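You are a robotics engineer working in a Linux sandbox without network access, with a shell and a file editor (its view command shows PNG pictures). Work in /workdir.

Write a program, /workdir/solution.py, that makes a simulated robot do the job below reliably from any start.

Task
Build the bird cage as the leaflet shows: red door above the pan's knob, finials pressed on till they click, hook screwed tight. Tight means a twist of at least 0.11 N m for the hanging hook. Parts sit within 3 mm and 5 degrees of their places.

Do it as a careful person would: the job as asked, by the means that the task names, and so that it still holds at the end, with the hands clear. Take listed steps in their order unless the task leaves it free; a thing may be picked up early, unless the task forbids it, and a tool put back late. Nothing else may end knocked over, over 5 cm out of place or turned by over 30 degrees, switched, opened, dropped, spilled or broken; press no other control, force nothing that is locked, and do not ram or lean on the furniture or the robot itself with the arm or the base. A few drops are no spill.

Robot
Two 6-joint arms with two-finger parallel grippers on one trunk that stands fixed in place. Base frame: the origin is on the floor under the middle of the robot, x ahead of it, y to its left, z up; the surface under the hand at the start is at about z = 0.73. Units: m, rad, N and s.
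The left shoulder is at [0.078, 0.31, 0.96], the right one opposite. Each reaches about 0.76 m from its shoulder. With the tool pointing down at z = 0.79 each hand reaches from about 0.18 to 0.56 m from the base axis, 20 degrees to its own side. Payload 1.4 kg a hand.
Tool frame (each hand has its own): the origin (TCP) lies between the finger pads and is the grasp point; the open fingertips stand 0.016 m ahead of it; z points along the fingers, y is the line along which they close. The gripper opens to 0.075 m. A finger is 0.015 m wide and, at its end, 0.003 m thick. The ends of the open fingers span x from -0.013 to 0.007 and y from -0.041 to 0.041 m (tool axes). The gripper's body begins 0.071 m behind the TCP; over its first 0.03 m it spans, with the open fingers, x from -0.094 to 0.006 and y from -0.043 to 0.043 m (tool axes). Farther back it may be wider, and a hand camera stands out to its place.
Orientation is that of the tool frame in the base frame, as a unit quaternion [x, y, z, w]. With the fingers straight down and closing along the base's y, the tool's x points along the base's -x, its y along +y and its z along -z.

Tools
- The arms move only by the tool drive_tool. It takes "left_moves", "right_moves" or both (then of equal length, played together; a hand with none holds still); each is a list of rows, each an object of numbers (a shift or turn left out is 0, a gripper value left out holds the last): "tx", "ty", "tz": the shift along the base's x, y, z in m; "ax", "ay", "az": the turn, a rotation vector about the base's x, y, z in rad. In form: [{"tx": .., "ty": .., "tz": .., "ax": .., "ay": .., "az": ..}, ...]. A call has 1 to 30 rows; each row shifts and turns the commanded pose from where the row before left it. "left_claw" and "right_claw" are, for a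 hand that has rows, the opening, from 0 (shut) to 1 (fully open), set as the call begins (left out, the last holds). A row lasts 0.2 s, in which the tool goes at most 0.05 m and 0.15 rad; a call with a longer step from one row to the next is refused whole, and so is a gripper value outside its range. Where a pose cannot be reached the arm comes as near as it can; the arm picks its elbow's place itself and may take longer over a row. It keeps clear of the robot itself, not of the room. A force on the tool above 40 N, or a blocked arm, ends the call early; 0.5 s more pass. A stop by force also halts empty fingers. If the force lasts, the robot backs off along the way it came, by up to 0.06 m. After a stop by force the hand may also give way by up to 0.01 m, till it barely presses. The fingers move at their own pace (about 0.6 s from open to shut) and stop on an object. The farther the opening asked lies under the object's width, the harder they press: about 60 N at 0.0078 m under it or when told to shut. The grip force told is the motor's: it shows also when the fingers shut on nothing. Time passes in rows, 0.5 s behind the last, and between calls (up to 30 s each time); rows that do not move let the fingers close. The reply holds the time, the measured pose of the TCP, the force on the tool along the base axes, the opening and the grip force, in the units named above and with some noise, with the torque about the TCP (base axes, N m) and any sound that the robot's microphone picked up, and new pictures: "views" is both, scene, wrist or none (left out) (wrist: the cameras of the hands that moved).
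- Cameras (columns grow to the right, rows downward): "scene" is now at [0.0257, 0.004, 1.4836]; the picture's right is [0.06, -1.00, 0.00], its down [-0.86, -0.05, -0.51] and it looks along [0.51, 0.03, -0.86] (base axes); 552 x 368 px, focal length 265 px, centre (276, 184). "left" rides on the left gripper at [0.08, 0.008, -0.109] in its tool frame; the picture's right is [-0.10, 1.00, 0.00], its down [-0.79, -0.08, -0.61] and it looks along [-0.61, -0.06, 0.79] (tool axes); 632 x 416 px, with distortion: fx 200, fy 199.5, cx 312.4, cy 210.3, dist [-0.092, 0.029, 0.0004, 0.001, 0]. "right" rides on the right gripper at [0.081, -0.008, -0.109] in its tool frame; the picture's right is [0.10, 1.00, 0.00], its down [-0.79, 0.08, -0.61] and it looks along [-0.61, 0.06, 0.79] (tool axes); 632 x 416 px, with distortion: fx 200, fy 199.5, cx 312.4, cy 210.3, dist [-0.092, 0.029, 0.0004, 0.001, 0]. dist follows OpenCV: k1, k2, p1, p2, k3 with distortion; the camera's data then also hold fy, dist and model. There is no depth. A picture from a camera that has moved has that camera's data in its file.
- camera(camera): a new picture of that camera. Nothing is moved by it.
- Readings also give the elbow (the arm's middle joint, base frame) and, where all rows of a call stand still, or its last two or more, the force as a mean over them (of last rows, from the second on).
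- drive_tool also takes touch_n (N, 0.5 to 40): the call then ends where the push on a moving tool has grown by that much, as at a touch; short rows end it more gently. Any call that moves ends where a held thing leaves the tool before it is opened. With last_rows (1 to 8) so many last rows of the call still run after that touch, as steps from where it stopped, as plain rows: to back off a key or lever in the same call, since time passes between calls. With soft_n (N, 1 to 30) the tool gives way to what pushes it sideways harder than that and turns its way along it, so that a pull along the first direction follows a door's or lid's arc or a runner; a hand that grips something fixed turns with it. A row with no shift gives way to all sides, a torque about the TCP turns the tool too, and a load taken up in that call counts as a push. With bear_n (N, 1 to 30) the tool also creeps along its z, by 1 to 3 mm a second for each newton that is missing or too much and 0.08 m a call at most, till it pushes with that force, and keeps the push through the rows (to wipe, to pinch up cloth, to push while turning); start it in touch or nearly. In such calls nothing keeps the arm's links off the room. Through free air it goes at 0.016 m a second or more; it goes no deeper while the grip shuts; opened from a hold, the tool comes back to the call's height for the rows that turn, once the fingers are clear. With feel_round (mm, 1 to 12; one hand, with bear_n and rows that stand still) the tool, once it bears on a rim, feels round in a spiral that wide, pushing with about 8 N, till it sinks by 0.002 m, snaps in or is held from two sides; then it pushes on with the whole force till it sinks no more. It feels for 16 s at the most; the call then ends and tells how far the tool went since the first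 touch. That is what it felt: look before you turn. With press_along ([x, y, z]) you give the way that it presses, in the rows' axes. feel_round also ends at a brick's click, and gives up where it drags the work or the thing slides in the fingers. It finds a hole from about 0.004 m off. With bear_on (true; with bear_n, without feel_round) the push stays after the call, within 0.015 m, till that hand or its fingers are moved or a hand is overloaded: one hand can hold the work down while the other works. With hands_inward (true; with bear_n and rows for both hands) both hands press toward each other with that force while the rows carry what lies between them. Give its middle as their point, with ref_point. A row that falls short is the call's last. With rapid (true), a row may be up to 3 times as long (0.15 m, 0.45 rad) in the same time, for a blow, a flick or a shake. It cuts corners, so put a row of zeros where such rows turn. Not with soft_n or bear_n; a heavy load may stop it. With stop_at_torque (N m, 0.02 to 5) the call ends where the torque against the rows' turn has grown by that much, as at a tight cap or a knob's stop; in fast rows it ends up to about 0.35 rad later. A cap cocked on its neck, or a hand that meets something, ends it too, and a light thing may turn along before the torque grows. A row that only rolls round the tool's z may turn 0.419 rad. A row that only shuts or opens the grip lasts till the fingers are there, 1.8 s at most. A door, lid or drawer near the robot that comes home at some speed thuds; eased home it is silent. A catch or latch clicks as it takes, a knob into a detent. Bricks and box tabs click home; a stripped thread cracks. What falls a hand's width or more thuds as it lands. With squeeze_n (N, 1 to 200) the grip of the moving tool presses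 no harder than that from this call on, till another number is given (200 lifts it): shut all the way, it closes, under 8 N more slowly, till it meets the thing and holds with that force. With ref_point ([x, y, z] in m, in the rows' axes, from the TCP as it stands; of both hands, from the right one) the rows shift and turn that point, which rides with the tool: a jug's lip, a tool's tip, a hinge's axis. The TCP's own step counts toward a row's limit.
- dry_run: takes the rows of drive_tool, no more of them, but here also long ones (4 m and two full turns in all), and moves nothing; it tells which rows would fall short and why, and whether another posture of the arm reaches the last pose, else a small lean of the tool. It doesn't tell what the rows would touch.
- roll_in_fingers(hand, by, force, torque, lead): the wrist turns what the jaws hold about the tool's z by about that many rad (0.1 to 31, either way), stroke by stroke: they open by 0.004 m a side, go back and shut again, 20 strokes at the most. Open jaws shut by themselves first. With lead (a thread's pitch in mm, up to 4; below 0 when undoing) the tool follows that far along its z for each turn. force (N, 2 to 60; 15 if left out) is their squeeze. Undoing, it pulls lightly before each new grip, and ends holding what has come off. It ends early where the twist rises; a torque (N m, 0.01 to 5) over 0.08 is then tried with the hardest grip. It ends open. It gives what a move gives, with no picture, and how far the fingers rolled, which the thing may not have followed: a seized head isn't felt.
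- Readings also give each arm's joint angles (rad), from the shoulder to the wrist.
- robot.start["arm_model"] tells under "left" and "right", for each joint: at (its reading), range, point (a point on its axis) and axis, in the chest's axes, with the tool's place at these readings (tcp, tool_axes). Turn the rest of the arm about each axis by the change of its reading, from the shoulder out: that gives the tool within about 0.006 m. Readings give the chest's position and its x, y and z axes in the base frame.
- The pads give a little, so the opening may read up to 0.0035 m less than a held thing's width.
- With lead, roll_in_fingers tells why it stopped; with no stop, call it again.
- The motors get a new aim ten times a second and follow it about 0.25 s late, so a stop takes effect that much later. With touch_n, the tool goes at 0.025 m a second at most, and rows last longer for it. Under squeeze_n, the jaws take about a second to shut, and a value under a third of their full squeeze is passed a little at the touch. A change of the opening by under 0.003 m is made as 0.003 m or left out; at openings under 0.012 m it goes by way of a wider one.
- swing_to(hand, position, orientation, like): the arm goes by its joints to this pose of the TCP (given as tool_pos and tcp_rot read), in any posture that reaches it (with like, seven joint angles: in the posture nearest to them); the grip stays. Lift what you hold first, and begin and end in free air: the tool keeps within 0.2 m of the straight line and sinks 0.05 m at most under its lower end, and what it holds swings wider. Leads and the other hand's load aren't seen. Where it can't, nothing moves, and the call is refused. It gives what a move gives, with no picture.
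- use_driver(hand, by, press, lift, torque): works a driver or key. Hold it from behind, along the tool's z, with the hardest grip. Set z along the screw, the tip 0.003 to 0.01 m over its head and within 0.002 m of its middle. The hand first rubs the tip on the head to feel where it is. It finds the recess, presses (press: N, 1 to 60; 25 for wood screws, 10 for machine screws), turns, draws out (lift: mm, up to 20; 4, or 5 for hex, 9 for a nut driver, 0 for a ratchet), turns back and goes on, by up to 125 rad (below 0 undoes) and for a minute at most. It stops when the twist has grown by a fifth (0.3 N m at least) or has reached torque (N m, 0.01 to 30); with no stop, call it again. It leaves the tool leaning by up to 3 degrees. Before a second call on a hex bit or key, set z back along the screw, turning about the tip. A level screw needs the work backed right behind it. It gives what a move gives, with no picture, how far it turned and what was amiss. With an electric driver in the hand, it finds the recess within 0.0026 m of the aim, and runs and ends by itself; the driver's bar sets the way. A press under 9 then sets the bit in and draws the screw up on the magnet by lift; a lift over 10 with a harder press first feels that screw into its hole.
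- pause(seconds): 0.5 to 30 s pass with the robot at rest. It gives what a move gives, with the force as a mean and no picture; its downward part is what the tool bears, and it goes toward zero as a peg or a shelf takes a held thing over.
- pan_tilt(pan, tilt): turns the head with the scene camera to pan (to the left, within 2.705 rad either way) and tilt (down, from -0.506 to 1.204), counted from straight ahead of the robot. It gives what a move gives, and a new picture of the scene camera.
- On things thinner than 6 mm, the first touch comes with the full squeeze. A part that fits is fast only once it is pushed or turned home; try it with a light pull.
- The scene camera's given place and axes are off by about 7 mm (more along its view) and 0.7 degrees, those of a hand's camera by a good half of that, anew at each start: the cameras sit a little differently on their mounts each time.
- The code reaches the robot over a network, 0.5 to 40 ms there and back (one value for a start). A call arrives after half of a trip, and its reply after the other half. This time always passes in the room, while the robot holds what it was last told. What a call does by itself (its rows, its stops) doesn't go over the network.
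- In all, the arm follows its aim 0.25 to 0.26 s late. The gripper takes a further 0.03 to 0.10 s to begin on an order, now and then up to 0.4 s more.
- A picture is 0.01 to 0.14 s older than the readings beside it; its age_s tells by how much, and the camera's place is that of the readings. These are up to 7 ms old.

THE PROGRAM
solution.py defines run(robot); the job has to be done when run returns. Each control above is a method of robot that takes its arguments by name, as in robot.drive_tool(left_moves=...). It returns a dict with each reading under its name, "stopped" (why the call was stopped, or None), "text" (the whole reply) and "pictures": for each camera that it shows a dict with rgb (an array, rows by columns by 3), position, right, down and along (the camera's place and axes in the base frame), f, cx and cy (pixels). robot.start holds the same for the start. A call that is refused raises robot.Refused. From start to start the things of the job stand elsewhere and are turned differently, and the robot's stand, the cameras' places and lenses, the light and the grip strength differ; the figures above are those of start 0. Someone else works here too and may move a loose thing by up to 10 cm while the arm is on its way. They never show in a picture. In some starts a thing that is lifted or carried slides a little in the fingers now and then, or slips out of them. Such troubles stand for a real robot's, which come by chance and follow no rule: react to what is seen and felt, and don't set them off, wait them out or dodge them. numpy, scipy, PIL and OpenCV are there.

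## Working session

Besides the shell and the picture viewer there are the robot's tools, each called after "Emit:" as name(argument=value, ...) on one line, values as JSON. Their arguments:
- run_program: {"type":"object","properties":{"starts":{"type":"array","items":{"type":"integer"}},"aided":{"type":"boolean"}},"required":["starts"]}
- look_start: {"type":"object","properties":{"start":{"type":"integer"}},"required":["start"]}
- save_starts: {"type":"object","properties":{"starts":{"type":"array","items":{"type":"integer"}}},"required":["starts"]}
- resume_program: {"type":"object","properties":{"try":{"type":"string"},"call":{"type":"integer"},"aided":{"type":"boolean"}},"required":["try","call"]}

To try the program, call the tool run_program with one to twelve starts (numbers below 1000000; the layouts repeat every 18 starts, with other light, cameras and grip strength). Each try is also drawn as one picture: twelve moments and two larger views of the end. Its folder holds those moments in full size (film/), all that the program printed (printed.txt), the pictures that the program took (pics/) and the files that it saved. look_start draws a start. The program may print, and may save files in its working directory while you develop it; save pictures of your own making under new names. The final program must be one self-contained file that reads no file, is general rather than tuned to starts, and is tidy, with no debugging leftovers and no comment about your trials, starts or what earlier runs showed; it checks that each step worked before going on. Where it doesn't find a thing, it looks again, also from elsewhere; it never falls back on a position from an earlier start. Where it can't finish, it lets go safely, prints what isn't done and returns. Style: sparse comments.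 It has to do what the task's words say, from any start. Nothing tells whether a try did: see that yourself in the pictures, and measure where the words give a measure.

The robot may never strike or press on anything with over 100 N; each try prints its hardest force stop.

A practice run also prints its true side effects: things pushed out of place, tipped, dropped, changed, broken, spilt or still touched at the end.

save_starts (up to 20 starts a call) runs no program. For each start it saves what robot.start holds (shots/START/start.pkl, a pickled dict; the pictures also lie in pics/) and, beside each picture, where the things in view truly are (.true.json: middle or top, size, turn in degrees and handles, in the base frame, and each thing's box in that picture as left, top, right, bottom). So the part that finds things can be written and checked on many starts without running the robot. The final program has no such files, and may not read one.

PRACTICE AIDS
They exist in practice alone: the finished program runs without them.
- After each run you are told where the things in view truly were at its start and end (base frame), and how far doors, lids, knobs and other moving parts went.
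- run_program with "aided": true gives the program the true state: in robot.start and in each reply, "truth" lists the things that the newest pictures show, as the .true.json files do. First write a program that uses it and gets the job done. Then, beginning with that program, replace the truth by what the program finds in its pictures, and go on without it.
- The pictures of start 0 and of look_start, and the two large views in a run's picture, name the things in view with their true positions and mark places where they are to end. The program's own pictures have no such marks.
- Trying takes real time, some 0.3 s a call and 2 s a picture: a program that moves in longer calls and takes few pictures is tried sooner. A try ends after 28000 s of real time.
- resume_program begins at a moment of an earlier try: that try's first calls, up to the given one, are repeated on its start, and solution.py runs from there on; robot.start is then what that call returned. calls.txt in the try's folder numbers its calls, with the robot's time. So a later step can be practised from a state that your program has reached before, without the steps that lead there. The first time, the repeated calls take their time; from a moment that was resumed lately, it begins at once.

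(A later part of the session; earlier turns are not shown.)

```bash
cd /workdir; cat src/a_geo.py src/b_parts.py src/e_world.py
```

```text
import re
from collections import Counter
from contextlib import suppress
from functools import cache, partial
from itertools import product

import cv2
import numpy as np
from scipy.ndimage import gaussian_filter1d
from scipy.sparse import coo_matrix
from scipy.sparse.csgraph import dijkstra
from scipy.spatial.distance import cdist
from scipy.spatial.transform import Rotation

MM = 0.001
EYE = np.eye(4)
UP = np.array([0.0, 0.0, 1.0])
DOWN = np.diag([-1.0, 1.0, -1.0])


# ---------------------------------------------------------------- rigid motions

def rot(v):
    return cv2.Rodrigues(np.asarray(v, float))[0]


def rotvec(R):
    return Rotation.from_matrix(R).as_rotvec()


def rx(deg):
    return rot([np.radians(deg), 0, 0])


def ry(deg):
    return rot([0, np.radians(deg), 0])


def rz(deg):
    return rot([0, 0, np.radians(deg)])


def pose(R=None, p=(0, 0, 0)):
    M = np.eye(4)
    if R is not None:
        M[:3, :3] = R
    M[:3, 3] = p
    return M


def shift(x, y, z):
    return pose(None, (x, y, z))


def moved(T, offset):
    T = np.array(T)
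    T[..., :3, 3] += offset
    return T


def inv(M):
    return pose(M[:3, :3].T, -M[:3, :3].T @ M[:3, 3])


def apply(M, P):
    return np.asarray(P, float) @ np.swapaxes(M[..., :3, :3], -1, -2) + M[..., :3, 3]


def twist(v):
    return pose(rot(v[3:]), v[:3])


def untwist(M):
    return np.r_[M[:3, 3], rotvec(M[:3, :3])]


def skew(v):
    return np.array([[0, -v[2], v[1]], [v[2], 0, -v[0]], [-v[1], v[0], 0]])


def adjoint(M):
    A = np.zeros((6, 6))
    A[:3, :3] = A[3:, 3:] = M[:3, :3]
    A[:3, 3:] = skew(M[:3, 3]) @ M[:3, :3]
    return A


def unit(v):
    v = np.asarray(v, float)
    return v / np.maximum(np.linalg.norm(v, axis=-1, keepdims=True), 1e-12)


def yaw_of(M):
    return np.degrees(np.arctan2(M[1, 0], M[0, 0]))


def tilt_of(M):
    return np.degrees(np.arccos(np.clip(M[2, 2], -1, 1)))


def wrap(deg, period=360):
    return (deg + period / 2) % period - period / 2


def between(A, B, t):
    return pose(rot(t * rotvec(B[:3, :3] @ A[:3, :3].T)) @ A[:3, :3], A[:3, 3] + t * (B[:3, 3] - A[:3, 3]))


# ---------------------------------------------------------------- meshes (built in mm)

ANY, WOOD, CANE, BRASS, IVORY, CHINA, STEEL, SLATE, BLACK, RED, BLUE, BEECH = range(12)


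def loft(rings, stuff, closed=True):
    """Quads between counter-clockwise rings of points, listed from the bottom up."""
    rings = np.asarray(rings, float)
    stuffs = np.broadcast_to(stuff, len(rings) - 1)
    n = rings.shape[1]
    faces = [([a[i], a[(i + 1) % n], b[(i + 1) % n], b[i]], s)
             for a, b, s in zip(rings, rings[1:], stuffs) for i in range(n)]
    if closed:
        for ring, s in ((rings[0][::-1], stuffs[0]), (rings[-1], stuffs[-1])):
            faces += [([ring[0], ring[i], ring[i + 1], ring[min(i + 2, n - 1)]], s) for i in range(1, n - 1, 2)]
    return [faces]


def rect(x0, x1, y0, y1, z):
    (x0, x1), (y0, y1) = sorted((x0, x1)), sorted((y0, y1))
    return [(x0, y0, z), (x1, y0, z), (x1, y1, z), (x0, y1, z)]


def box(x0, x1, y0, y1, z0, z1, stuff):
    return loft([rect(x0, x1, y0, y1, z0), rect(x0, x1, y0, y1, z1)], stuff)


def lathe(profile, stuff, at=(0, 0), n=20, closed=True):
    a = (np.arange(n) + 0.5) * 2 * np.pi / n
    return loft([np.c_[at[0] + r * np.cos(a), at[1] + r * np.sin(a), np.full(n, z)] for r, z in profile], stuff, closed)


def placed(solids, R=None, p=(0, 0, 0)):
    M = pose(R, p)
    return [[(apply(M, quad), s) for quad, s in faces] for faces in solids]


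def rod(a, b, r, stuff, n=6):
    d = np.subtract(b, a, dtype=float)
    R = Rotation.align_vectors([d], [UP])[0].as_matrix()
    return placed(lathe([(r, 0), (r, np.linalg.norm(d))], stuff, n=n), R, a)


class Mesh:
    """Quads for ray casting and their edges. Edges of 'plain' solids only hide things."""

    def __init__(self, solids, plain=()):
        quads, stuffs, edges, sides = [], [], [], []
        for k, faces in enumerate(list(solids) + list(plain)):
            seen = {}
            for quad, stuff in faces:
                keys = [tuple(np.round(v, 4) + 0.0) for v in quad]
                for i in range(4):
                    a, b = keys[i], keys[(i + 1) % 4]
                    if a != b and k < len(solids):
                        if (b, a) in seen:
                            edges.append((quad[i], quad[(i + 1) % 4]))
                            sides.append((seen[b, a], len(quads)))
                        seen[a, b] = len(quads)
                quads.append(quad)
                stuffs.append(stuff)
        self.quads = np.array(quads) * MM
        self.stuff = np.array(stuffs)
        q = self.quads
        cross = np.cross(q[:, 2] - q[:, 0], q[:, 3] - q[:, 1])
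        self.area = np.linalg.norm(cross, axis=1) / 2
        self.normals = unit(cross)
        self.edges = np.array(edges).reshape(-1, 2, 3) * MM
        self.sides = np.array(sides, int).reshape(-1, 2)
        a, b = self.sides.T
        self.sharp = ((self.normals[a] * self.normals[b]).sum(1) < 0.45) | (self.stuff[a] != self.stuff[b])
        self.low, self.high = q.min((0, 1)), q.max((0, 1))
        self.corners = np.array([[x, y, z] for x in (self.low[0], self.high[0])
                                 for y in (self.low[1], self.high[1]) for z in (self.low[2], self.high[2])])


# ---------------------------------------------------------------- the kit (mm)

SIGNS = (-1, 1)
QUARTERS = np.array([(a, b, 0) for a in SIGNS for b in SIGNS])


class Kind:
    """Shape of a part. Blocks (x0, x1, y0, y1, z0, z1, corner radius) stand in for it in clearance checks."""

    def __init__(self, name, solids, blocks, turns, plain=(), mass=0.03):
        self.name, self.turns, self.mass = name, turns, mass
        self.mesh = Mesh(solids, plain)
        blocks = np.array([tuple(b) + (0,) * (7 - len(b)) for b in blocks], float) * MM
        self.centres = (blocks[:, 0:6:2] + blocks[:, 1:6:2]) / 2
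        self.halves = np.abs(blocks[:, 0:6:2] - blocks[:, 1:6:2]) / 2
        self.radii = blocks[:, 6]
        self.low, self.high = (self.centres - self.halves).min(0), (self.centres + self.halves).max(0)
        points = []
        for centre, half, radius in zip(self.centres, self.halves, self.radii):
            grid = np.stack(np.meshgrid(*(np.linspace(-h, h, 2 + int(h / 0.009)) for h in half)), -1).reshape(-1, 3)
            grid = grid[(np.abs(grid) > half - 1e-6).any(1)]
            if radius:
                grid[:, :2] = unit(grid[:, :2]) * np.minimum(np.linalg.norm(grid[:, :2], axis=1, keepdims=True), radius)
            points.append(centre + grid)
        self.points = np.concatenate(points)

    def distance(self, P):
        d = np.abs(P[:, None] - self.centres) - self.halves
        flat = np.linalg.norm(np.maximum(d[..., :2] + self.radii[:, None], 0), axis=2) - self.radii
        return np.hypot(np.maximum(flat, 0), np.maximum(d[..., 2], 0)).min(1)

    def symmetries(self):
        return [pose(rz(a)) for a in np.arange(0, 360, 360 / (self.turns or 24))]


def boxes(blocks, stuff):
    return [solid for b in blocks for solid in box(*b, stuff)]


def drum(r, z0, z1, x=0):
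    return x - r, x + r, -r, r, z0, z1, r


def make_base():
    floor, back, beam = (-103, 103, -83, 83, 0, 7.2), (-77, 77, 59, 83, 7.2, 45.8), (-77, 77, -83, -59, 27.2, 45.8)
    sides = [(s * 77, s * 103, -83, 83, 7.2, 45.8) for s in SIGNS]
    ledges = [(s * 71.4, s * 77, -59, 59, 28.8, 37) for s in SIGNS]
    walls = [(s * a, s * b, -83, 83, 7.2, 45.8) for s in SIGNS for a, b in ((77, 83.8), (96.2, 103))]
    walls += [(s * 83.8, s * 96.2, a, b, 7.2, 45.8) for s in SIGNS for a, b in ((-83, -76.2), (-63.8, 63.8), (76.2, 83))]
    return Kind('base', boxes([floor, back, beam] + walls + ledges, WOOD), [floor, back, beam] + sides + ledges, 1, mass=0.5)


def make_pan():
    board, knob = (-85, 85, -75.3, -70.8, 0.8, 19), (-10.2, 10.2, -93.5, -75.3, 3.8, 16.3)
    tray = loft([rect(-74, 74, -70.9, 69.2, 0), rect(-74, 74, -70.9, 69.2, 15.6),
                 rect(-73, 73, -70.85, 68.2, 15.6), rect(-73, 73, -70.85, 68.2, 2.4)], STEEL)
    walls = [(s * 73, s * 74, -71, 69, 0, 15.6) for s in SIGNS] + [(-74, 74, 68, 69, 0, 15.6), (-74, 74, -71, 69, 0, 2.4)]
    return Kind('pan', tray + box(*board, WOOD) + box(*knob, BRASS), walls + [board, knob], 1, mass=0.15)


def make_grate():
    solids = boxes([(-67.3, 67.3, 13.1 * i - 1.8, 13.1 * i + 1.8, 0.5, 4.6) for i in range(-3, 4)], CANE)
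    for s in SIGNS:
        solids += boxes([(s * 67.3, s * 76.2, -58.2, 58.2, 0, 5.5), (-67.3, 67.3, s * 50.5, s * 58.2, 0, 5.5)], CANE)
        solids += lathe([(20.7, 7), (20.7, 16), (16.8, 16), (16.8, 7)], WOOD, (40 * s, 0), closed=False)
    discs = [solid for s in SIGNS for solid in lathe([(20.5, 4.6), (20.5, 7)], CANE, (40 * s, 0))]
    return Kind('grate', solids, [(-76, 76, -58, 58, 0, 5.5)] + [drum(20.7, 5, 16, 40 * s) for s in SIGNS], 2, discs, 0.05)


def make_cup():
    profile = [(15.5, 0), (17.2, 20), (17.5, 24.3), (18, 30), (16.5, 30), (14, 2)]
    return Kind('cup', lathe(profile, [CHINA, BLUE, CHINA, CHINA, CHINA], n=24), [drum(18, 0, 30)], 0)


def make_post():
    solids = boxes([(-6, 6, -6, 6, 31.8, 171.3), (-5.9, 5.9, -5.9, 5.9, 0, 31.8)], WOOD)
    solids += boxes([(a * 3.8, a * 10.7, b * 3.8, b * 10.7, 31.8, 171.3) for a in SIGNS for b in SIGNS], WOOD)
    solids += lathe([(3.9, 171.3), (3.9, 188.8), (2, 193)], CANE, n=14)
    return Kind('post', solids, [(-10.7, 10.7, -10.7, 10.7, 32, 171), (-6, 6, -6, 6, 0, 32), drum(4, 171, 193)], 4, mass=0.04)


def make_panel(name, half, bars, pitch, extra=(), blocks=(), turns=2):
    frame = [(s * (half - 9.9), s * half, -2.9, 2.9, 0, 139) for s in SIGNS]
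    frame += [(9.9 - half, half - 9.9, -2.9, 2.9, a, b) for a, b in ((0, 14.3), (78.6, 86), (125.6, 139))]
    rods = [solid for i in range(bars) for solid in
            lathe([(1.6, 14.3), (1.6, 125.6)], CANE, ((i - (bars - 1) / 2) * pitch, 0), n=4)]
    return Kind(name, boxes(frame, CANE) + list(extra), [(-half, half, -2.9, 2.9, 0, 139)] + list(blocks), turns, rods, 0.04)


def make_short():
    cradles = [(x + a, x + b, 2.9, 14.7, z0, z1) for x in (-28, 28)
               for a, b, z0, z1 in ((-8.6, 8.6, 78.4, 86.4), (-8.6, -6, 86.4, 95.5), (6, 8.6, 86.4, 95.5))]
    return make_panel('short panel', 63.5, 8, 12, boxes(cradles, WOOD), cradles, 1)


def make_door():
    frame = [(s * 25, s * 30, -2.6, 2.6, 15, 72) for s in SIGNS] + [(-25, 25, -2.6, 2.6, a, a + 5) for a in (15, 67)]
    return make_panel('door panel', 83.5, 11, 12.3, boxes(frame, RED))


def make_roof():
    solids = box(-103, 103, -83, 83, 0, 8.2, WOOD) + loft([rect(-72.3, 72.3, -60, 60, 8.2), rect(-10, 10, -8, 8, 32.5)], CANE)
    solids += lathe([(13.9, 30), (13.9, 46.8)], WOOD) + lathe([(2.4, 46.8), (2.4, 57.5)], BRASS, n=10)
    for x in (-90, 90):
        for y in (-70, 70):
            solids += lathe([(4.6, 8.2), (4.6, 8.3)], ANY, (x, y), n=12)
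    steps = [(-x, x, -0.83 * x, 0.83 * x, 8, z) for x, z in ((62, 15), (45, 22), (28, 28))]
    return Kind('roof', solids, [(-103, 103, -83, 83, 0, 8.2), drum(13.9, 28, 46.8), drum(2.5, 47, 58)] + steps, 2, mass=0.2)


def make_hook():
    arc = [(13.8 * np.cos(a), 0, 42.1 + 13.8 * np.sin(a)) for a in np.radians(np.linspace(-50, 180, 9))]
    wire = [(0, 0, 19.6), (0, 0, 26.3)] + arc
    solids = placed(lathe([(12.7, 0), (12.7, 15), (3, 19.6)], BRASS, n=8), rz(22.5))
    solids += [solid for a, b in zip(wire, wire[1:]) for solid in rod(a, b, 2.1, BRASS)]
    return Kind('hook', solids, [drum(12, 0, 17), (-16, 16, -2, 2, 28, 58), drum(3, 17, 28)], 1)


def make_holder(name, blocks, turns=2):
    return Kind(name, boxes(blocks, SLATE), blocks, turns)


BASE, PAN, GRATE, CUP, POST, ROOF, HOOK = (make() for make in (make_base, make_pan, make_grate, make_cup, make_post, make_roof, make_hook))
SHORT, DOOR, LONG = make_short(), make_door(), make_panel('plain panel', 83.5, 11, 12.3)
PERCH = Kind('perch', placed(lathe([(4.9, -86), (4.9, 86)], BEECH, n=16), ry(90)), [(-86, 86, -4.9, 4.9, -4.9, 4.9)], 2)
FINIAL = Kind('finial', lathe([(8.9, 0), (8.9, 13.2), (4.2, 16.7), (8.3, 20.5), (6.3, 25.6), (3.7, 28.1), (1, 30)], IVORY, n=16),
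              [drum(8.9, 0, 30)], 0)
CAGE = make_holder('cage', [(-103, 103, -83, 83, 0, 207)])
BLOCK = make_holder('post block', [(-100.3, 100.3, -27, 27, 0, 37.4)])
STRIP = make_holder('strip', [(-110, 110, -24.8, 24.8, 0, 7)], 1)
REST = make_holder('perch rest', [(-59.4, 59.4, -32.2, 32.2, 0, 4.8)] + [
    (s * 54.8, s * 59.4, a, b, 4.8, 20.2) for s in SIGNS for a, b in ((-32.2, -25.5), (-14.5, 14.5), (25.5, 32.2))])
RACK = make_holder('rack', [(-85, 85, -100.4, 100.4, 0, 7.5)] + [
    (-85, 85, y + s * 3.9, y + s * 12.7, 7.5, 31) for y in 52.2 * np.arange(-1.5, 2) for s in SIGNS], 1)


def at(x, y, z, yaw=0):
    return pose(rz(yaw), np.multiply((x, y, z), MM))


def spread(x, y, z, roll, pitch, yaw):
    """Standard deviations given in mm and degrees."""
    return np.r_[np.multiply((x, y, z), MM), np.radians((roll, pitch, yaw))]


# What stands in each holder, and how loosely
CONTENTS = {
    BLOCK: [(POST, at(x, 0, 5.8), spread(0.7, 0.7, 0.4, 0.7, 0.7, 5)) for x in (-78, -26, 26, 78)],
    RACK: [(kind, at(0, 52.2 * (i - 1.5), 7.7), spread(3, 0.6, 0.3, 1.5, 0.2, 0.4)) for i, kind in enumerate((SHORT, SHORT, LONG, DOOR))],
    REST: [(PERCH, at(0, y, 20.6), spread(3, 0.7, 0.5, 0.01, 0.3, 0.5)) for y in (-20, 20)],
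    STRIP: [(FINIAL, at(x, 0, 7), spread(3, 3, 0.3, 0.3, 0.3, 0.01)) for x in (-88, -46, -4, 38)]
    + [(HOOK, at(86, 0, 7, -90), spread(3, 3, 0.3, 0.3, 0.3, 15))],
}


# ---------------------------------------------------------------- the hand (tool frame, mm)

# Sections of a finger: z, from x, to x, thickness, share of that thickness at the back
FINGER_SECTIONS = ((-51.3, -47.6, 7.1, 23.3, 0.3), (-11.7, -26.8, 6.8, 7.3, 0.4), (12, -9.2, 7.5, 2.4, 0.7), (15.9, -4, 6.2, 2.5, 0.7))
FINGER_RINGS = np.array([[(a, 0.6, z), (b, 0.6, z), (b, 0.6 + t, z), (a, 0.6 + k * t, z)] for z, a, b, t, k in FINGER_SECTIONS])
OPEN_WIDTH = 0.075


def make_finger(side):
    rings = FINGER_RINGS if side > 0 else FINGER_RINGS[:, ::-1] * (1, -1, 1)
    triangles = [([q[0], q[i], q[i + 1], q[i + 1]], s) for q, s in loft(rings, BLACK)[0] for i in (1, 2)]
    return Mesh([triangles], box(-60, 13, 0, side * 25, -73, -49, BLACK))


FINGER_MESHES = [make_finger(s) for s in SIGNS]
PALM_MESH = Mesh([], boxes([(-94, 8, -46, 46, -84, -70), (-50, 12, -24, 24, -75, -57)], BLACK)
                 + lathe([(33, -200), (33, -80)], BLACK, (-44.5, 0), n=10))
LINK_MESH = Mesh([], lathe([(55, -40), (55, 290)], ANY, n=8))


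def hand_balls(width):
    """Centres and radii (m) of balls that cover the hand."""
    rings = [a + (b - a) * t for a, b, n in zip(FINGER_RINGS, FINGER_RINGS[1:], (3, 3, 1)) for t in np.arange(n) / n]
    rings += [FINGER_RINGS[-1], np.array([(-58, 0.6, -66), (13, 0.6, -66), (13, 24, -66), (-58, 18, -66)])]
    skin = [r[i] + (r[j] - r[i]) * t for r in rings for i, j in ((0, 1), (3, 2)) for t in np.linspace(0, 1, 2 + int((r[1, 0] - r[0, 0]) / 14))]
    skin = np.c_[np.array(skin) + (0, width / MM / 2, 0), np.zeros(len(skin))]
    balls = [(x, y, -80, 10) for x in np.linspace(-85, 0, 5) for y in np.linspace(-36, 36, 5)]
    balls += [(x, y, -68, 10) for x in (-42, -20, 2) for y in (-14, 14)]
    balls += [(-44.5, 0, z, 36) for z in (-112, -140, -168)]
    balls += [(84, 0, -114, 22)] + [(x, 0, -132 + 0.2 * x, 12) for x in (0, 20, 40, 60)]
    return np.r_[skin, skin * (1, -1, 1, 1), balls] * MM


# ---------------------------------------------------------------- what is known about the scene

TABLE_Z = 0.73


class Thing:
    """A pose relative to a parent; its uncertainty sits in the world's covariance."""

    def __init__(self, world, kind, parent, local, sd):
        self.world, self.kind, self.parent, self.local = world, kind, parent, local
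        self.slots = world.enlist(self, sd)
        self.points, self.fit = 0, 0.0
        self.seated = self.astray = False
        self.home, self.votes, self.turned = None, {}, 0

    @property
    def pose(self):
        return self.local if self.parent is None else self.parent.pose @ self.local

    @property
    def in_hand(self):
        return isinstance(self.parent, Linkage)

    def jacobian(self):
        J = np.zeros((6, len(self.world.cov))) if self.parent is None else adjoint(inv(self.local)) @ self.parent.jacobian()
        J[:, self.slots] += np.eye(6)
        return J

    def nudge(self, step):
        self.local = self.local @ twist(step)

    def rides_on(self, other):
        return self is other or (isinstance(self.parent, Thing) and self.parent.rides_on(other)) or self.parent is other


class Linkage:
    """Where a hand truly is: each joint has an unknown offset, gain, sag and a small wandering error."""

    WANDER = 0.003

    def __init__(self, world, start, side):
        self.world, self.side, self.chain = world, side, Chain(start, side)
        sag = (0, 0.002, 0.003, 0.01, 0.01, 0.01)
        self.slots = world.enlist(self, np.r_[np.full(6, 0.035), np.full(6, 0.012), sag, np.full(6, self.WANDER)])
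        self.errors = np.zeros((4, 6))
        self.q, self.width = None, OPEN_WIDTH
        self.load = 0.0

    def read(self, reply):
        q = self.chain.joints(reply[self.side + '_joint angles'])
        T = self.chain.tool(q)
        J = T[:3, :3] @ self.chain.jacobian(q)[:3]
        q = q + J.T @ np.linalg.solve(J @ J.T + 0.02 * np.eye(3), reply[self.side + '_tool_pos'] - T[:3, 3])
        if self.q is not None:
            kept = np.exp(-np.linalg.norm(q - self.q) / 1.2)
            wander, cov = self.slots[18:], self.world.cov
            self.errors[3] *= kept
            cov[wander] *= kept
            cov[:, wander] *= kept
            cov[wander, wander] += (1 - kept ** 2) * self.WANDER ** 2
        self.q, self.width = q, reply[self.side + '_gripper_width']

    def terms(self, q):
        return np.array([np.ones(6), q - (0, 0.4, 1.8, 0.4, 0, 0), self.chain.gravity(q, self.load), np.ones(6)])

    def true_joints(self, q):
        return q + (self.terms(q) * self.errors).sum(0)

    def bias(self, Q):
        """Quick estimate of the errors at many postures."""
        return self.true_joints(self.q) - self.q + (Q - self.q) * self.errors[1]

    def reach(self, T):
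        """Readings at which the tool is about at these poses."""
        Q = self.chain.solve(T)
        return Q - self.bias(Q)

    def aim(self, T):
        q = self.reach(T)
        return q + self.chain.solve(T) - self.true_joints(q)

    @property
    def pose(self):
        return self.chain.tool(self.true_joints(self.q))

    def jacobian(self):
        J = np.zeros((6, len(self.world.cov)))
        J[:, self.slots] = np.tile(self.chain.jacobian(self.true_joints(self.q)), 4) * self.terms(self.q).ravel()
        return J

    def nudge(self, step):
        self.errors += step.reshape(4, 6)

    def bodies(self):
        T, points, _ = self.chain.frames(self.true_joints(self.q))
        fingers = [(mesh, T @ shift(0, s * self.width / 2, 0)) for mesh, s in zip(FINGER_MESHES, SIGNS)]
        links = [(LINK_MESH, pose(Rotation.align_vectors([b - a], [UP])[0].as_matrix(), a)) for a, b in zip(points[1:3], points[2:4])]
        return fingers + [(PALM_MESH, T)] + links


class World:
    """One Kalman filter over the arms, the cameras and the things, fed by edges in the pictures."""

    def __init__(self, start):
        self.cov, self.nodes, self.things, self.fences = np.zeros((0, 0)), [], [], []
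        self.berth = 0.0
        self.table = Thing(self, None, None, shift(0, 0, TABLE_Z), spread(0, 0, 4, 0.1, 0.1, 0))
        self.head = Thing(self, None, None, EYE, np.zeros(6))
        self.cameras = {'scene': Thing(self, None, self.head, EYE, spread(5, 5, 8, 0.6, 0.6, 0.6))}
        self.arms = {side: Linkage(self, start, side) for side in ('left', 'right')}
        for side, arm in self.arms.items():
            arm.read(start)
            mount = inv(arm.pose) @ Picture(side, start['pictures'][side]).read
            self.cameras[side] = Thing(self, None, arm, mount, spread(2.5, 2.5, 4.2, 0.4, 0.4, 0.4))

    def enlist(self, node, sd):
        n = len(self.cov)
        self.cov = np.pad(self.cov, (0, len(sd)))
        self.cov[n:, n:] = np.diag(np.square(sd))
        self.nodes.append(node)
        return np.arange(n, n + len(sd))

    def add(self, kind, parent, local, sd):
        self.things.append(Thing(self, kind, parent, local, sd))
        return self.things[-1]

    def of_kind(self, *kinds):
        return [t for t in self.things if t.kind in kinds]

    def nudge(self, step):
        for node in self.nodes:
            node.nudge(step[node.slots])

    def relative(self, thing, other):
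        """Pose of a thing in another's frame, and its Jacobian as a twist in the thing's own frame."""
        M = inv(other.pose) @ thing.pose
        return M, thing.jacobian() - adjoint(inv(M)) @ other.jacobian()

    def attach(self, thing, parent):
        thing.local, J = self.relative(thing, parent)
        thing.parent = parent
        self.cov[thing.slots] = J @ self.cov
        self.cov[:, thing.slots] = self.cov @ J.T

    def reframe(self, thing, change):
        """Gives a thing a new frame, such as one turned round, without changing what is known."""
        A = adjoint(inv(change))
        thing.local = thing.local @ change
        self.cov[thing.slots] = A @ self.cov[thing.slots]
        self.cov[:, thing.slots] = self.cov[:, thing.slots] @ A.T

    def put(self, thing, parent, local, sd):
        thing.parent, thing.local = parent, local
        self.cov[thing.slots] = self.cov[:, thing.slots] = 0
        self.shake(thing, sd)

    def shake(self, thing, sd, about=EYE):
        root = adjoint(about) * sd
        self.cov[np.ix_(thing.slots, thing.slots)] += root @ root.T

    def measure(self, H, residual, sd):
        K = self.cov @ H.T @ np.linalg.inv(H @ self.cov @ H.T + np.diag(np.square(sd)))
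        self.nudge(K @ residual)
        self.cov -= K @ H @ self.cov

    def tie(self, thing, other, wanted, sd, about=EYE):
        """Takes as known, within sd at the frame 'about' on the thing, that it has this pose in the other's frame."""
        M, J = self.relative(thing, other)
        self.measure(adjoint(inv(about)) @ J, untwist(inv(M @ about) @ wanted @ about), sd)

    def doubt(self, thing, other, about=EYE):
        H = adjoint(inv(about)) @ self.relative(thing, other)[1]
        return np.sqrt(np.maximum(np.diag(H @ self.cov @ H.T), 0))

    def camera_pose(self, pic):
        if pic.camera == 'scene':
            self.head.local = pic.read
        return self.cameras[pic.camera].pose

    def bodies(self, pic):
        """Everything that may show in a picture: the things, then the fingers beside the camera, then the rest."""
        arms = sorted(self.arms.values(), key=lambda arm: arm.side != pic.camera)
        view = inv(self.camera_pose(pic))
        found = [(t.kind.mesh, t.pose) for t in self.things] + arms[0].bodies() + arms[1].bodies()
        return [(mesh, view @ M) for mesh, M in found]

    def outline(self, pic, spacing, only=None):
        """Edge points, and for each body the Jacobian of its twist in the camera's frame."""
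        camera, n = self.cameras[pic.camera], len(self.things)
        nodes = self.things + ([] if pic.camera == 'scene' else [camera.parent] * 2)
        wanted = range(len(nodes)) if only is None else [self.things.index(t) for t in only]
        outline = Outline(pic, self.bodies(pic), wanted, spacing)
        outline.usable = (outline.body < n) | outline.step
        shown, outline.slot = np.unique(outline.body, return_inverse=True)
        outline.nodes = [nodes[k] for k in shown]
        view, moved = inv(camera.pose), camera.jacobian()
        outline.frames = [view @ node.pose for node in outline.nodes]
        outline.H = np.array([adjoint(M) @ node.jacobian() - moved for node, M in zip(outline.nodes, outline.frames)])
        return outline

    def match(self, pic, done, spacing, search):
        """One round of fitting. 'done' is the correction made so far from this picture; the new total is returned."""
        o = self.outline(pic, spacing)
        if len(o.uv) < 20:
            return done, None
        H = o.H.reshape(-1, len(self.cov))
        S = H @ self.cov @ H.T
        for k, M in enumerate(o.frames):
            flaw = adjoint(M) * spread(0.25, 0.25, 0.25, 0.1, 0.1, 0.1)
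            S[6 * k:6 * k + 6, 6 * k:6 * k + 6] += flaw @ flaw.T
        root = np.linalg.cholesky(S + 1e-12 * np.eye(len(S)))
        A = np.zeros((len(o.uv), len(S)))
        for k in range(len(o.nodes)):
            A[o.slot == k] = o.gain[o.slot == k] @ root[6 * k:6 * k + 6]
        z = np.linalg.solve(root, H @ done)
        reach = np.percentile(np.linalg.norm(A, axis=1), 90)
        o.scan(np.clip(3 * reach + 3, 6, 60) if search else 6)
        o.offset += (A @ z)[:, None]
        if search and reach > 1.5:
            z = o.search(A, 1000 if reach < 5 else 5000)
        else:
            z = o.settle(A, z, (2.5, 2, 1.5, 1.2, 1))
        gain = self.cov @ np.linalg.solve(root, H).T
        self.nudge(gain @ z - done)
        weight = o.pull(A @ z, 1.0)[1]
        o.information, o.state_gain = (A.T * weight / 2.0 ** 2) @ A, gain
        o.agreement = o.agree(A @ z)
        return gain @ z, o

    def see(self, pic, watch=()):
        """Updates all poses from a picture. Watched things may have been knocked or may have slipped."""
        done, o = self.match(pic, np.zeros(len(self.cov)), 6, True)
        for thing in watch:
            done = self.follow(pic, thing, done)
        for _ in range(4):
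            before = done
            done, o = self.match(pic, done, 3.5, False)
            if o is None or np.abs((o.gain * (o.H @ (done - before))[o.slot]).sum(1)).max() < 2:
                break
        for thing in self.things:
            thing.points, thing.fit = 0, 0.0
        if o is None:
            return
        eye = np.eye(len(o.information))
        self.cov -= o.state_gain @ (eye - np.linalg.inv(eye + o.information)) @ o.state_gain.T
        self.cov = (self.cov + self.cov.T) / 2
        for k, node in enumerate(o.nodes):
            if isinstance(node, Thing):
                node.points, node.fit = (o.slot == k).sum(), o.agreement[o.slot == k].mean()

    def try_out(self, pic, thing, root):
        """Which of a thing's edge points are found where it is, and which at the best place within a spread; the step to there."""
        o = self.outline(pic, 4, [t for t in self.things if t.rides_on(thing)])
        if len(o.uv) < 25:
            return np.zeros(1), np.zeros(1), np.zeros(6)
        A = o.gain @ adjoint(inv(self.camera_pose(pic)) @ thing.pose) @ root
        o.scan(np.clip(3 * np.linalg.norm(A, axis=1).max(), 6, 40))
        z = o.search(A, 1500)
        return o.agree(0 * A[:, 0]), o.agree(A @ z), root @ z

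    def follow(self, pic, thing, done):
        """Tests whether a thing sits markedly better a little way off, and if so moves it there."""
        if thing.in_hand:
            about, sd = pose(None, inv(thing.local)[:3, 3]), spread(2.5, 2.5, 3, 4, 4, 4)
        else:
            about, sd = EYE, spread(6, 6, 1, 0.7, 0.7, 4)
        still, moved, step = self.try_out(pic, thing, adjoint(about) * sd)
        if moved.mean() > still.mean() + 0.08 + 0.8 / np.sqrt(len(moved)):
            self.shake(thing, sd, about)
            thing.nudge(step)
            done = done.copy()
            done[thing.slots] += step
        return done
```

```bash
cd /workdir; cat src/f_find.py src/g_plan.py
```

```text
# ---------------------------------------------------------------- finding things on the table

class Pattern:
    """Coloured points on a thing and on what it holds, and points around it where its main colour must end."""

    def __init__(self, members):
        self.members = members
        self.kind = kind = members[0][0]
        rng = np.random.default_rng(0)
        corners = np.concatenate([apply(M, k.mesh.corners) for k, M in self.members])
        low, high = corners.min(0), corners.max(0)
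        points, stuffs = [], []
        for azimuth in range(45, 360, 90):
            eye = pose(rz(azimuth) @ rx(170 if kind is RACK else 155)) @ shift(0, 0, -1)
            seen = apply(inv(eye), corners)
            seen = seen[:, :2] / seen[:, 2:]
            xy = rng.uniform(seen.min(0), seen.max(0), (1500, 2))
            depth, _, stuff, _ = cast(xy, [(k.mesh, inv(eye) @ M) for k, M in self.members])
            points.append(apply(eye, np.c_[xy, np.ones(len(xy))] * depth[:, None]))
            stuffs.append(stuff)
        points, stuffs = np.concatenate(points), np.concatenate(stuffs)
        if kind in (CUP, RACK):
            stuffs[points[:, 2] < high[2] - (0.0005 if kind is CUP else 0.012)] = ANY
        present = [s for s in np.unique(stuffs) if s not in (ANY, SLATE) and (stuffs == s).sum() > 8]
        share = np.sqrt([(stuffs == s).sum() for s in present])
        pick = np.concatenate([rng.choice(np.flatnonzero(stuffs == s), int(n)) for s, n in zip(present, 100 * share / share.sum())])
        main = present[share.argmax()]
        own = points[stuffs == main]
        around = np.c_[rng.uniform(low[:2] - 0.03, high[:2] + 0.03, (2000, 2)), np.zeros(2000)]
        gap = cdist(around[:, :2], own[:1500, :2]).min(1)
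        around = around[(gap > 0.008) & (gap < (0.04 if kind is RACK else 0.02))][:50]
        around[:, 2] = np.percentile(own[:, 2], 80)
        order = rng.permutation(len(pick) + len(around))
        self.points = np.r_[points[pick], around][order]
        self.stuff = np.r_[stuffs[pick], np.full(len(around), main)][order]
        self.outside = order >= len(pick)
        self.size = np.linalg.norm(high[:2] - low[:2]) / 2


class Finder:
    def __init__(self, world, pic):
        self.world, self.pic = world, pic
        self.view = inv(world.camera_pose(pic))
        self.ground = world.table.pose
        scale = pic.f[0] / (1.15 * (world.camera_pose(pic)[2, 3] - TABLE_Z))
        tone = tones(cv2.GaussianBlur(pic.rgb, (0, 0), 0.7))
        light, chroma = np.ascontiguousarray(tone[..., 2]), tone[..., 0] + 1j * tone[..., 1]

        def bump(size):
            side = min(2 * int(size * scale / 2) + 3, 61)
            return cv2.morphologyEx(light, cv2.MORPH_TOPHAT, cv2.getStructuringElement(cv2.MORPH_ELLIPSE, (side, side)))

        grey = np.clip(2 - np.abs(chroma) / 0.15, 0, 1)
        self.maps = np.zeros((len(COLOUR_TABLE),) + light.shape, np.float32)
        for stuff in (WOOD, CANE, BRASS, BEECH):
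            pure = complex(*COLOURS[stuff][:2])
            self.maps[stuff] = np.clip(np.abs(chroma) / abs(pure) / 0.4 - 0.3, 0, 1) * np.exp(-(np.angle(chroma / pure) / 0.45) ** 4)
        self.maps[CHINA] = grey * np.clip(bump(0.014) / 0.25 - 0.15, 0, 1)
        self.maps[IVORY] = grey * np.clip(bump(0.035) / 0.4 - 0.4, 0, 1)
        self.maps[STEEL] = grey * np.clip((-tone[..., 0] - tone[..., 1]) / 0.08, 0, 1)
        self.maps[:, [0, -1]] = self.maps[:, :, [0, -1]] = 0

    def hidden(self, bodies):
        mask = np.zeros(self.maps.shape[1:], np.uint8)
        for mesh, M in bodies:
            quads = apply(self.view @ M, mesh.quads)
            for quad in np.rint(self.pic.project(quads[quads[..., 2].min(1) > 0.01])).astype(np.int32):
                cv2.fillConvexPoly(mask, quad, 1)
        return cv2.dilate(mask, np.ones((3, 3))) > 0

    def colour_score(self, pattern, places, count, maps):
        M = self.view @ self.ground
        P, stuff, outside = pattern.points[:count].astype(np.float32), pattern.stuff[:count], pattern.outside[:count]
        label = np.where(outside, -1, stuff)
        groups = (label[:, None] == np.unique(label)).astype(np.float32)
        scores = []
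        for part in np.array_split(places.astype(np.float32), len(places) // 8000 + 1):
            c, s = np.cos(np.radians(part[:, 2:])), np.sin(np.radians(part[:, 2:]))
            Q = np.stack([part[:, :1] + c * P[:, 0] - s * P[:, 1], part[:, 1:2] + s * P[:, 0] + c * P[:, 1], P[:, 2] + 0 * c], -1)
            uv = np.clip(np.rint(self.pic.project(apply(M, Q))), 0, self.pic.size - 1).astype(int)
            value = np.where(outside, 1 - self.maps[stuff, uv[..., 1], uv[..., 0]], maps[stuff, uv[..., 1], uv[..., 0]])
            scores.append(np.exp(np.log(value @ (groups / groups.sum(0)) + 0.03) @ groups.mean(0)))
        return np.concatenate(scores)

    def candidates(self, pattern, low, high, others, keep=10):
        """Best places by colour, within a rectangle and clear of the other things."""
        bodies = [(t.kind.mesh, t.pose) for t in others] + [b for arm in self.world.arms.values() for b in arm.bodies()]
        fine = np.where(self.hidden(bodies), np.minimum(self.maps, 0.15), self.maps)
        coarse = np.array([cv2.blur(cv2.dilate(m, np.ones((3, 3))), (3, 3)) for m in fine])
        step = np.clip(pattern.size / 7, 0.003, 0.011)
        grid = np.stack(np.meshgrid(np.arange(low[0], high[0], step), np.arange(low[1], high[1], step), [0]), -1).reshape(-1, 3)
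        grid = grid[self.pic.inside(self.pic.project(apply(self.view @ self.ground, grid)))]
        for thing in others:
            local = apply(inv(thing.pose) @ self.ground, grid)[:, :2]
            grid = grid[~((local > thing.kind.low[:2] - 0.008) & (local < thing.kind.high[:2] + 0.008)).all(1)]
        if not len(grid):
            return []
        turns = pattern.kind.turns
        places = np.concatenate([grid + (0, 0, yaw) for yaw in (np.arange(0, 360 / turns, 10) if turns else [0])])
        places = places[np.argsort(-self.colour_score(pattern, places, 30, coarse))[:8000]]
        rng, jitter = np.random.default_rng(0), np.array([step, step, 10 * (turns > 0)]) / 2
        for scale, count, maps in ((1, 800, coarse), (0.6, 400, fine), (0.3, 400, fine)):
            places = places[np.argsort(-self.colour_score(pattern, places, None, maps))]
            cells = np.unique(np.floor(places / (jitter * 2 + 1e-9)), axis=0, return_index=True)[1]
            places = places[np.sort(cells)[:count]]
            places = np.r_[places, np.repeat(places, 6, 0) + rng.normal(size=(6 * len(places), 3)) * jitter * scale]
        scores, found = self.colour_score(pattern, places, None, fine), []
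        while len(found) < keep and scores.max() > 0.3:
            k = scores.argmax()
            found.append((scores[k], self.ground @ pose(rz(places[k, 2]), np.r_[places[k, :2], 0])))
            scores[(np.linalg.norm(places[:, :2] - places[k, :2], axis=1) < 0.015) & (np.abs(wrap(places[:, 2] - places[k, 2])) < 12)] = 0
        return found

    def edge_score(self, members, X, sd=spread(4, 4, 0.5, 0.2, 0.2, 3)):
        """Share of the edges that are found, after settling the pose on them."""
        share = 0.0
        for scale in (1, 0.4):
            o = Outline(self.pic, [(k.mesh, self.view @ X @ M) for k, M in members], range(len(members)), 2)
            if len(o.uv) < 12:
                return 0.0, X
            A = o.gain @ adjoint(self.view @ X) * sd * scale
            o.scan(np.clip(3 * np.linalg.norm(A, axis=1).max(), 4, 30))
            z = o.search(A, 600)
            share, X = o.agree(A @ z).mean(), X @ twist(z * sd * scale)
        return share, X

    def find(self, pattern, low, high, others):
        """Score and pose of the likeliest place."""
        found = [(0.0, None, 0, 0)]
        for colour, X in self.candidates(pattern, low, high, others):
            edges, X = self.edge_score(pattern.members, X)
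            found.append(((colour + edges) / 2, X, colour, edges))
        return max(found, key=lambda f: f[0])


# ---------------------------------------------------------------- keeping clear

FAR = 0.04
JOINT_SPAN = np.array([0.5, 0.45, 0.4, 0.25, 0.2, 0.12])
TRUNK = Kind('trunk', box(0, 1, 0, 1, 0, 1, ANY), [(-300, 172, -450, 450, 0, 930), (-100, 80, -60, 60, 900, 1600)], 1)


def link_balls(points):
    """Balls along the upper arm, forearm and wrist; points as Chain.frames gives them."""
    S, E, P, W = (points[..., k, :] for k in (1, 2, 3, 4))
    centres = [S + t * (E - S) for t in (0.1, 0.4, 0.7, 1)] + [E + t * (P - E) for t in (0.25, 0.5, 0.75, 1)] + [W]
    return np.stack(centres, -2), np.array([0.06, 0.06, 0.06, 0.06, 0.055, 0.05, 0.05, 0.05, 0.047])


def load_points(world, arm):
    """Points on whatever a hand carries, in the tool frame."""
    loads = [apply(inv(arm.pose) @ t.pose, t.kind.points) for t in world.things if t.rides_on(arm)]
    return np.concatenate(loads + [np.zeros((0, 3))])


class Space:
    """Clearance of one arm from the things, the fences around them, the trunk and the other arm."""

    def __init__(self, world, arm, width, skip=(), load=None, alone=False):
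        self.arm, self.floor, self.berth = arm, world.table.pose[2, 3], world.berth
        self.obstacles = [(t.kind, inv(t.pose)) for t in world.things if t not in skip and not t.rides_on(arm)]
        self.obstacles += [(kind, EYE) for kind in world.fences] + [(TRUNK, shift(-world.berth, 0, -world.berth))]
        load = load_points(world, arm) if load is None else load
        self.balls = np.r_[hand_balls(width), np.c_[load, np.zeros(len(load))]]
        self.other = None
        if not alone:
            other = next(a for a in world.arms.values() if a is not arm)
            self.avoid(other, other.q, other.width)

    def avoid(self, other, q, width):
        T, points, _ = other.chain.frames(other.true_joints(q))
        hand, (links, radii) = hand_balls(width), link_balls(points)
        radii = np.r_[hand[:, 3], radii]
        self.other = np.r_[apply(T, hand[:, :3]), links], radii + (0.02 + self.berth) * (radii > 0)

    def clearance(self, Q):
        Q = np.atleast_2d(Q)
        T, points, _ = self.arm.chain.frames(Q + self.arm.bias(Q))
        links, link_radii = link_balls(points)
        P = np.concatenate([self.balls[:, :3] @ T[:, :3, :3].transpose(0, 2, 1) + T[:, None, :3, 3], links[:, 3:]], 1)
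        radius = np.tile(np.r_[self.balls[:, 3], link_radii[3:]], len(Q))
        P = P.reshape(-1, 3)
        gap = np.minimum(P[:, 2] - radius - self.floor, FAR)
        for kind, M in self.obstacles:
            local = apply(M, P)
            near = np.flatnonzero(np.maximum(kind.low - local, local - kind.high).max(1) < gap + radius)
            gap[near] = np.minimum(gap[near], kind.distance(local[near]) - radius[near])
        if self.other is not None:
            centres, radii = self.other
            low, high = (centres - radii[:, None]).min(0), (centres + radii[:, None]).max(0)
            near = np.flatnonzero(np.maximum(low - P, P - high).max(1) < gap + radius)
            for part in np.array_split(near, len(near) // 4000 + 1):
                gap[part] = np.minimum(gap[part], (cdist(P[part], centres) - radii).min(1) - radius[part])
        return gap.reshape(len(Q), -1).min(1)

    def path(self, start, goal, margin=0.022):
        """Postures that lead from start to goal, by a roadmap whose edges are checked only when needed."""
        ends = np.array([start, goal])
        tight, widening = self.clearance(ends) - 0.002, 0.15

        def free(Q):
            away = np.linalg.norm((Q[:, None] - ends) * JOINT_SPAN, axis=2)
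            return self.clearance(Q) >= np.minimum((tight + widening * away).min(1), margin)

        def edge_free(a, b):
            Q = np.linspace(a, b, 3 + int(np.linalg.norm((b - a) * JOINT_SPAN) / 0.012))
            return free(Q[2::4] if len(Q) > 8 else Q[1:2]).all() and free(Q).all()

        if edge_free(start, goal):
            return [goal]
        rng = np.random.default_rng(0)
        exits = [self.arm.reach(moved(T, d * unit(up * UP - back * T[:3, 2] * (1, 1, flat))))
                 for T in (self.arm.chain.tool(self.arm.true_joints(q)) for q in ends)
                 for d in (0.03, 0.06, 0.1) for up, back, flat in ((1, 0, 1), (1, 1, 1), (0, 1, 1), (0.01, 1, 0))]
        for count, size, widening in ((150, 0.6, 0.15), (200, 0.6, 0.03), (500, 1.0, 0.03), (1200, 1.6, 0)):
            mix = np.clip(rng.uniform(-0.5, 1.5, (count, 1)), 0, 1)
            T = self.arm.chain.tool(start + mix * (goal - start))
            T[:, :3, 3] += size * rng.normal((-0.03, 0, 0.13), (0.07, 0.07, 0.1), (count, 3))
            T[:, :3, :3] = Rotation.from_rotvec(size * rng.normal(0, 0.3, (count, 3))).as_matrix() @ T[:, :3, :3]
            Q = np.r_[exits, np.clip(self.arm.chain.solve(T), JOINT_LOW + 0.1, JOINT_HIGH - 0.1)]
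            Q = Q[joint_room(Q) > 0]
            Q = np.r_[ends, Q[free(Q)]]
            cost, checked = cdist(Q * JOINT_SPAN, Q * JOINT_SPAN) + 0.05, set()
            for _ in range(count // 3):
                total, before = dijkstra(cost, indices=0, return_predecessors=True)
                if not np.isfinite(total[1]):
                    break
                route = [1]
                while route[0]:
                    route.insert(0, before[route[0]])
                for a, b in zip(route, route[1:]):
                    if (a, b) not in checked and not edge_free(Q[a], Q[b]):
                        cost[a, b] = cost[b, a] = np.inf
                        break
                    checked.add((a, b))
                else:
                    return list(Q[route[1:]])
        return None


class Floor:
    """Where the base can be slid to between the other things, on a grid of places and turns."""

    CELL = 0.002

    def __init__(self, world, base, front, ignored=()):
        free = np.ones((500, 500), np.uint8)
        obstacles = [(t.kind, t.pose) for t in world.things if not (t.rides_on(base) or t in ignored or t.in_hand)]
        for kind, M in obstacles + [(kind, EYE) for kind in world.fences]:
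            for centre, half in zip(kind.centres, kind.halves):
                cv2.fillConvexPoly(free, cv2.convexHull(self.cells(apply(M, centre + half * list(product(SIGNS, repeat=3))))), 0)
        self.field = cv2.distanceTransform(free, cv2.DIST_L2, 5) * self.CELL
        points = np.concatenate([apply(inv(base.pose) @ t.pose, t.kind.points) for t in world.things if t.rides_on(base)])
        hull = cv2.convexHull(points[:, :2].astype(np.float32))[:, 0]
        rim = [np.linspace(a, b, 2 + int(np.linalg.norm(b - a) / 0.012)) for a, b in zip(hull, np.roll(hull, 1, 0))]
        self.rim, self.front, self.here = np.pad(np.concatenate(rim), ((0, 0), (0, 1))), front, base.pose

    def cells(self, P):
        return np.clip(np.rint((P[..., :2] + (0, 0.5)) / self.CELL), 0, 499).astype(np.int32)

    def room(self, P):
        """Least distance of some points from the other things."""
        column, line = np.moveaxis(self.cells(P), -1, 0)
        return self.field[line, column].min(-1)

    def gap(self, B):
        overhang = self.front - 0.015 - apply(B, QUARTERS * BASE.high)[:, 0].min()
        return min(self.room(apply(B, self.rim)), -overhang)

    def explore(self):
        """Poses that the base can reach with some room around it, as (effort, node), the easiest first."""
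        x, y, z = self.here[:3, 3]
        xs, ys = np.arange(37, 70) / 100, np.arange(-20, 26) / 100
        places = np.stack(np.meshgrid(xs, ys, [z], indexing='ij'), -1).reshape(-1, 1, 3)
        turns, gaps = np.arange(0, 360, 7.5), []
        for yaw in turns:
            nearest = places[:, 0, 0] + (QUARTERS * BASE.high @ rz(yaw).T)[:, 0].min()
            gaps.append(np.minimum(self.room(places + self.rim @ rz(yaw).T), nearest + 0.015 - self.front))
        self.nodes = np.array([(*place[0], yaw) for yaw in turns for place in places])
        self.gaps = np.concatenate(gaps)
        index = np.arange(len(self.nodes)).reshape(len(turns), len(xs), len(ys))
        start = index[round(yaw_of(self.here) / 7.5) % len(turns), np.abs(xs - x).argmin(), np.abs(ys - y).argmin()]
        pairs = [(index, np.roll(index, 1, 0)), (index[:, 1:], index[:, :-1]), (index[..., 1:], index[..., :-1])]
        a, b = np.concatenate([np.reshape(pair, (2, -1)) for pair in pairs], 1)
        gap = np.minimum(self.gaps[a], self.gaps[b])
        keep = gap >= min(0.002, self.gaps[start])
        graph = coo_matrix((1 + (0.012 / np.maximum(gap[keep], 0.001)) ** 2, (a[keep], b[keep])), (index.size,) * 2)
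        effort, self.before = dijkstra(graph, False, start, return_predecessors=True)
        return [(effort[k], k) for k in np.argsort(effort) if effort[k] < 3000 and self.gaps[k] > 0.012]

    def pose(self, node):
        return pose(rz(self.nodes[node, 3]), self.nodes[node, :3])

    def route(self, node):
        """Poses at short intervals along a straightened way to a node."""
        path = [node]
        while self.before[path[0]] >= 0:
            path.insert(0, self.before[path[0]])
        route = [self.here]
        while len(path) > 1 or len(route) == 1:
            for k in range(len(path) - 1, -1, -1):
                way = [between(route[-1], self.pose(path[k]), t) for t in np.linspace(0, 1, k + 3)[1:]]
                if k <= 1 or min(map(self.gap, way)) >= min(self.gaps[path[:k + 1]].min(), 0.014) - 0.002:
                    break
            count = steps_between(route[-1], way[-1], 0.04, 0.27)
            route, path = route + [between(route[-1], way[-1], (i + 1) / count) for i in range(count)], path[k:]
        return route[1:]
```

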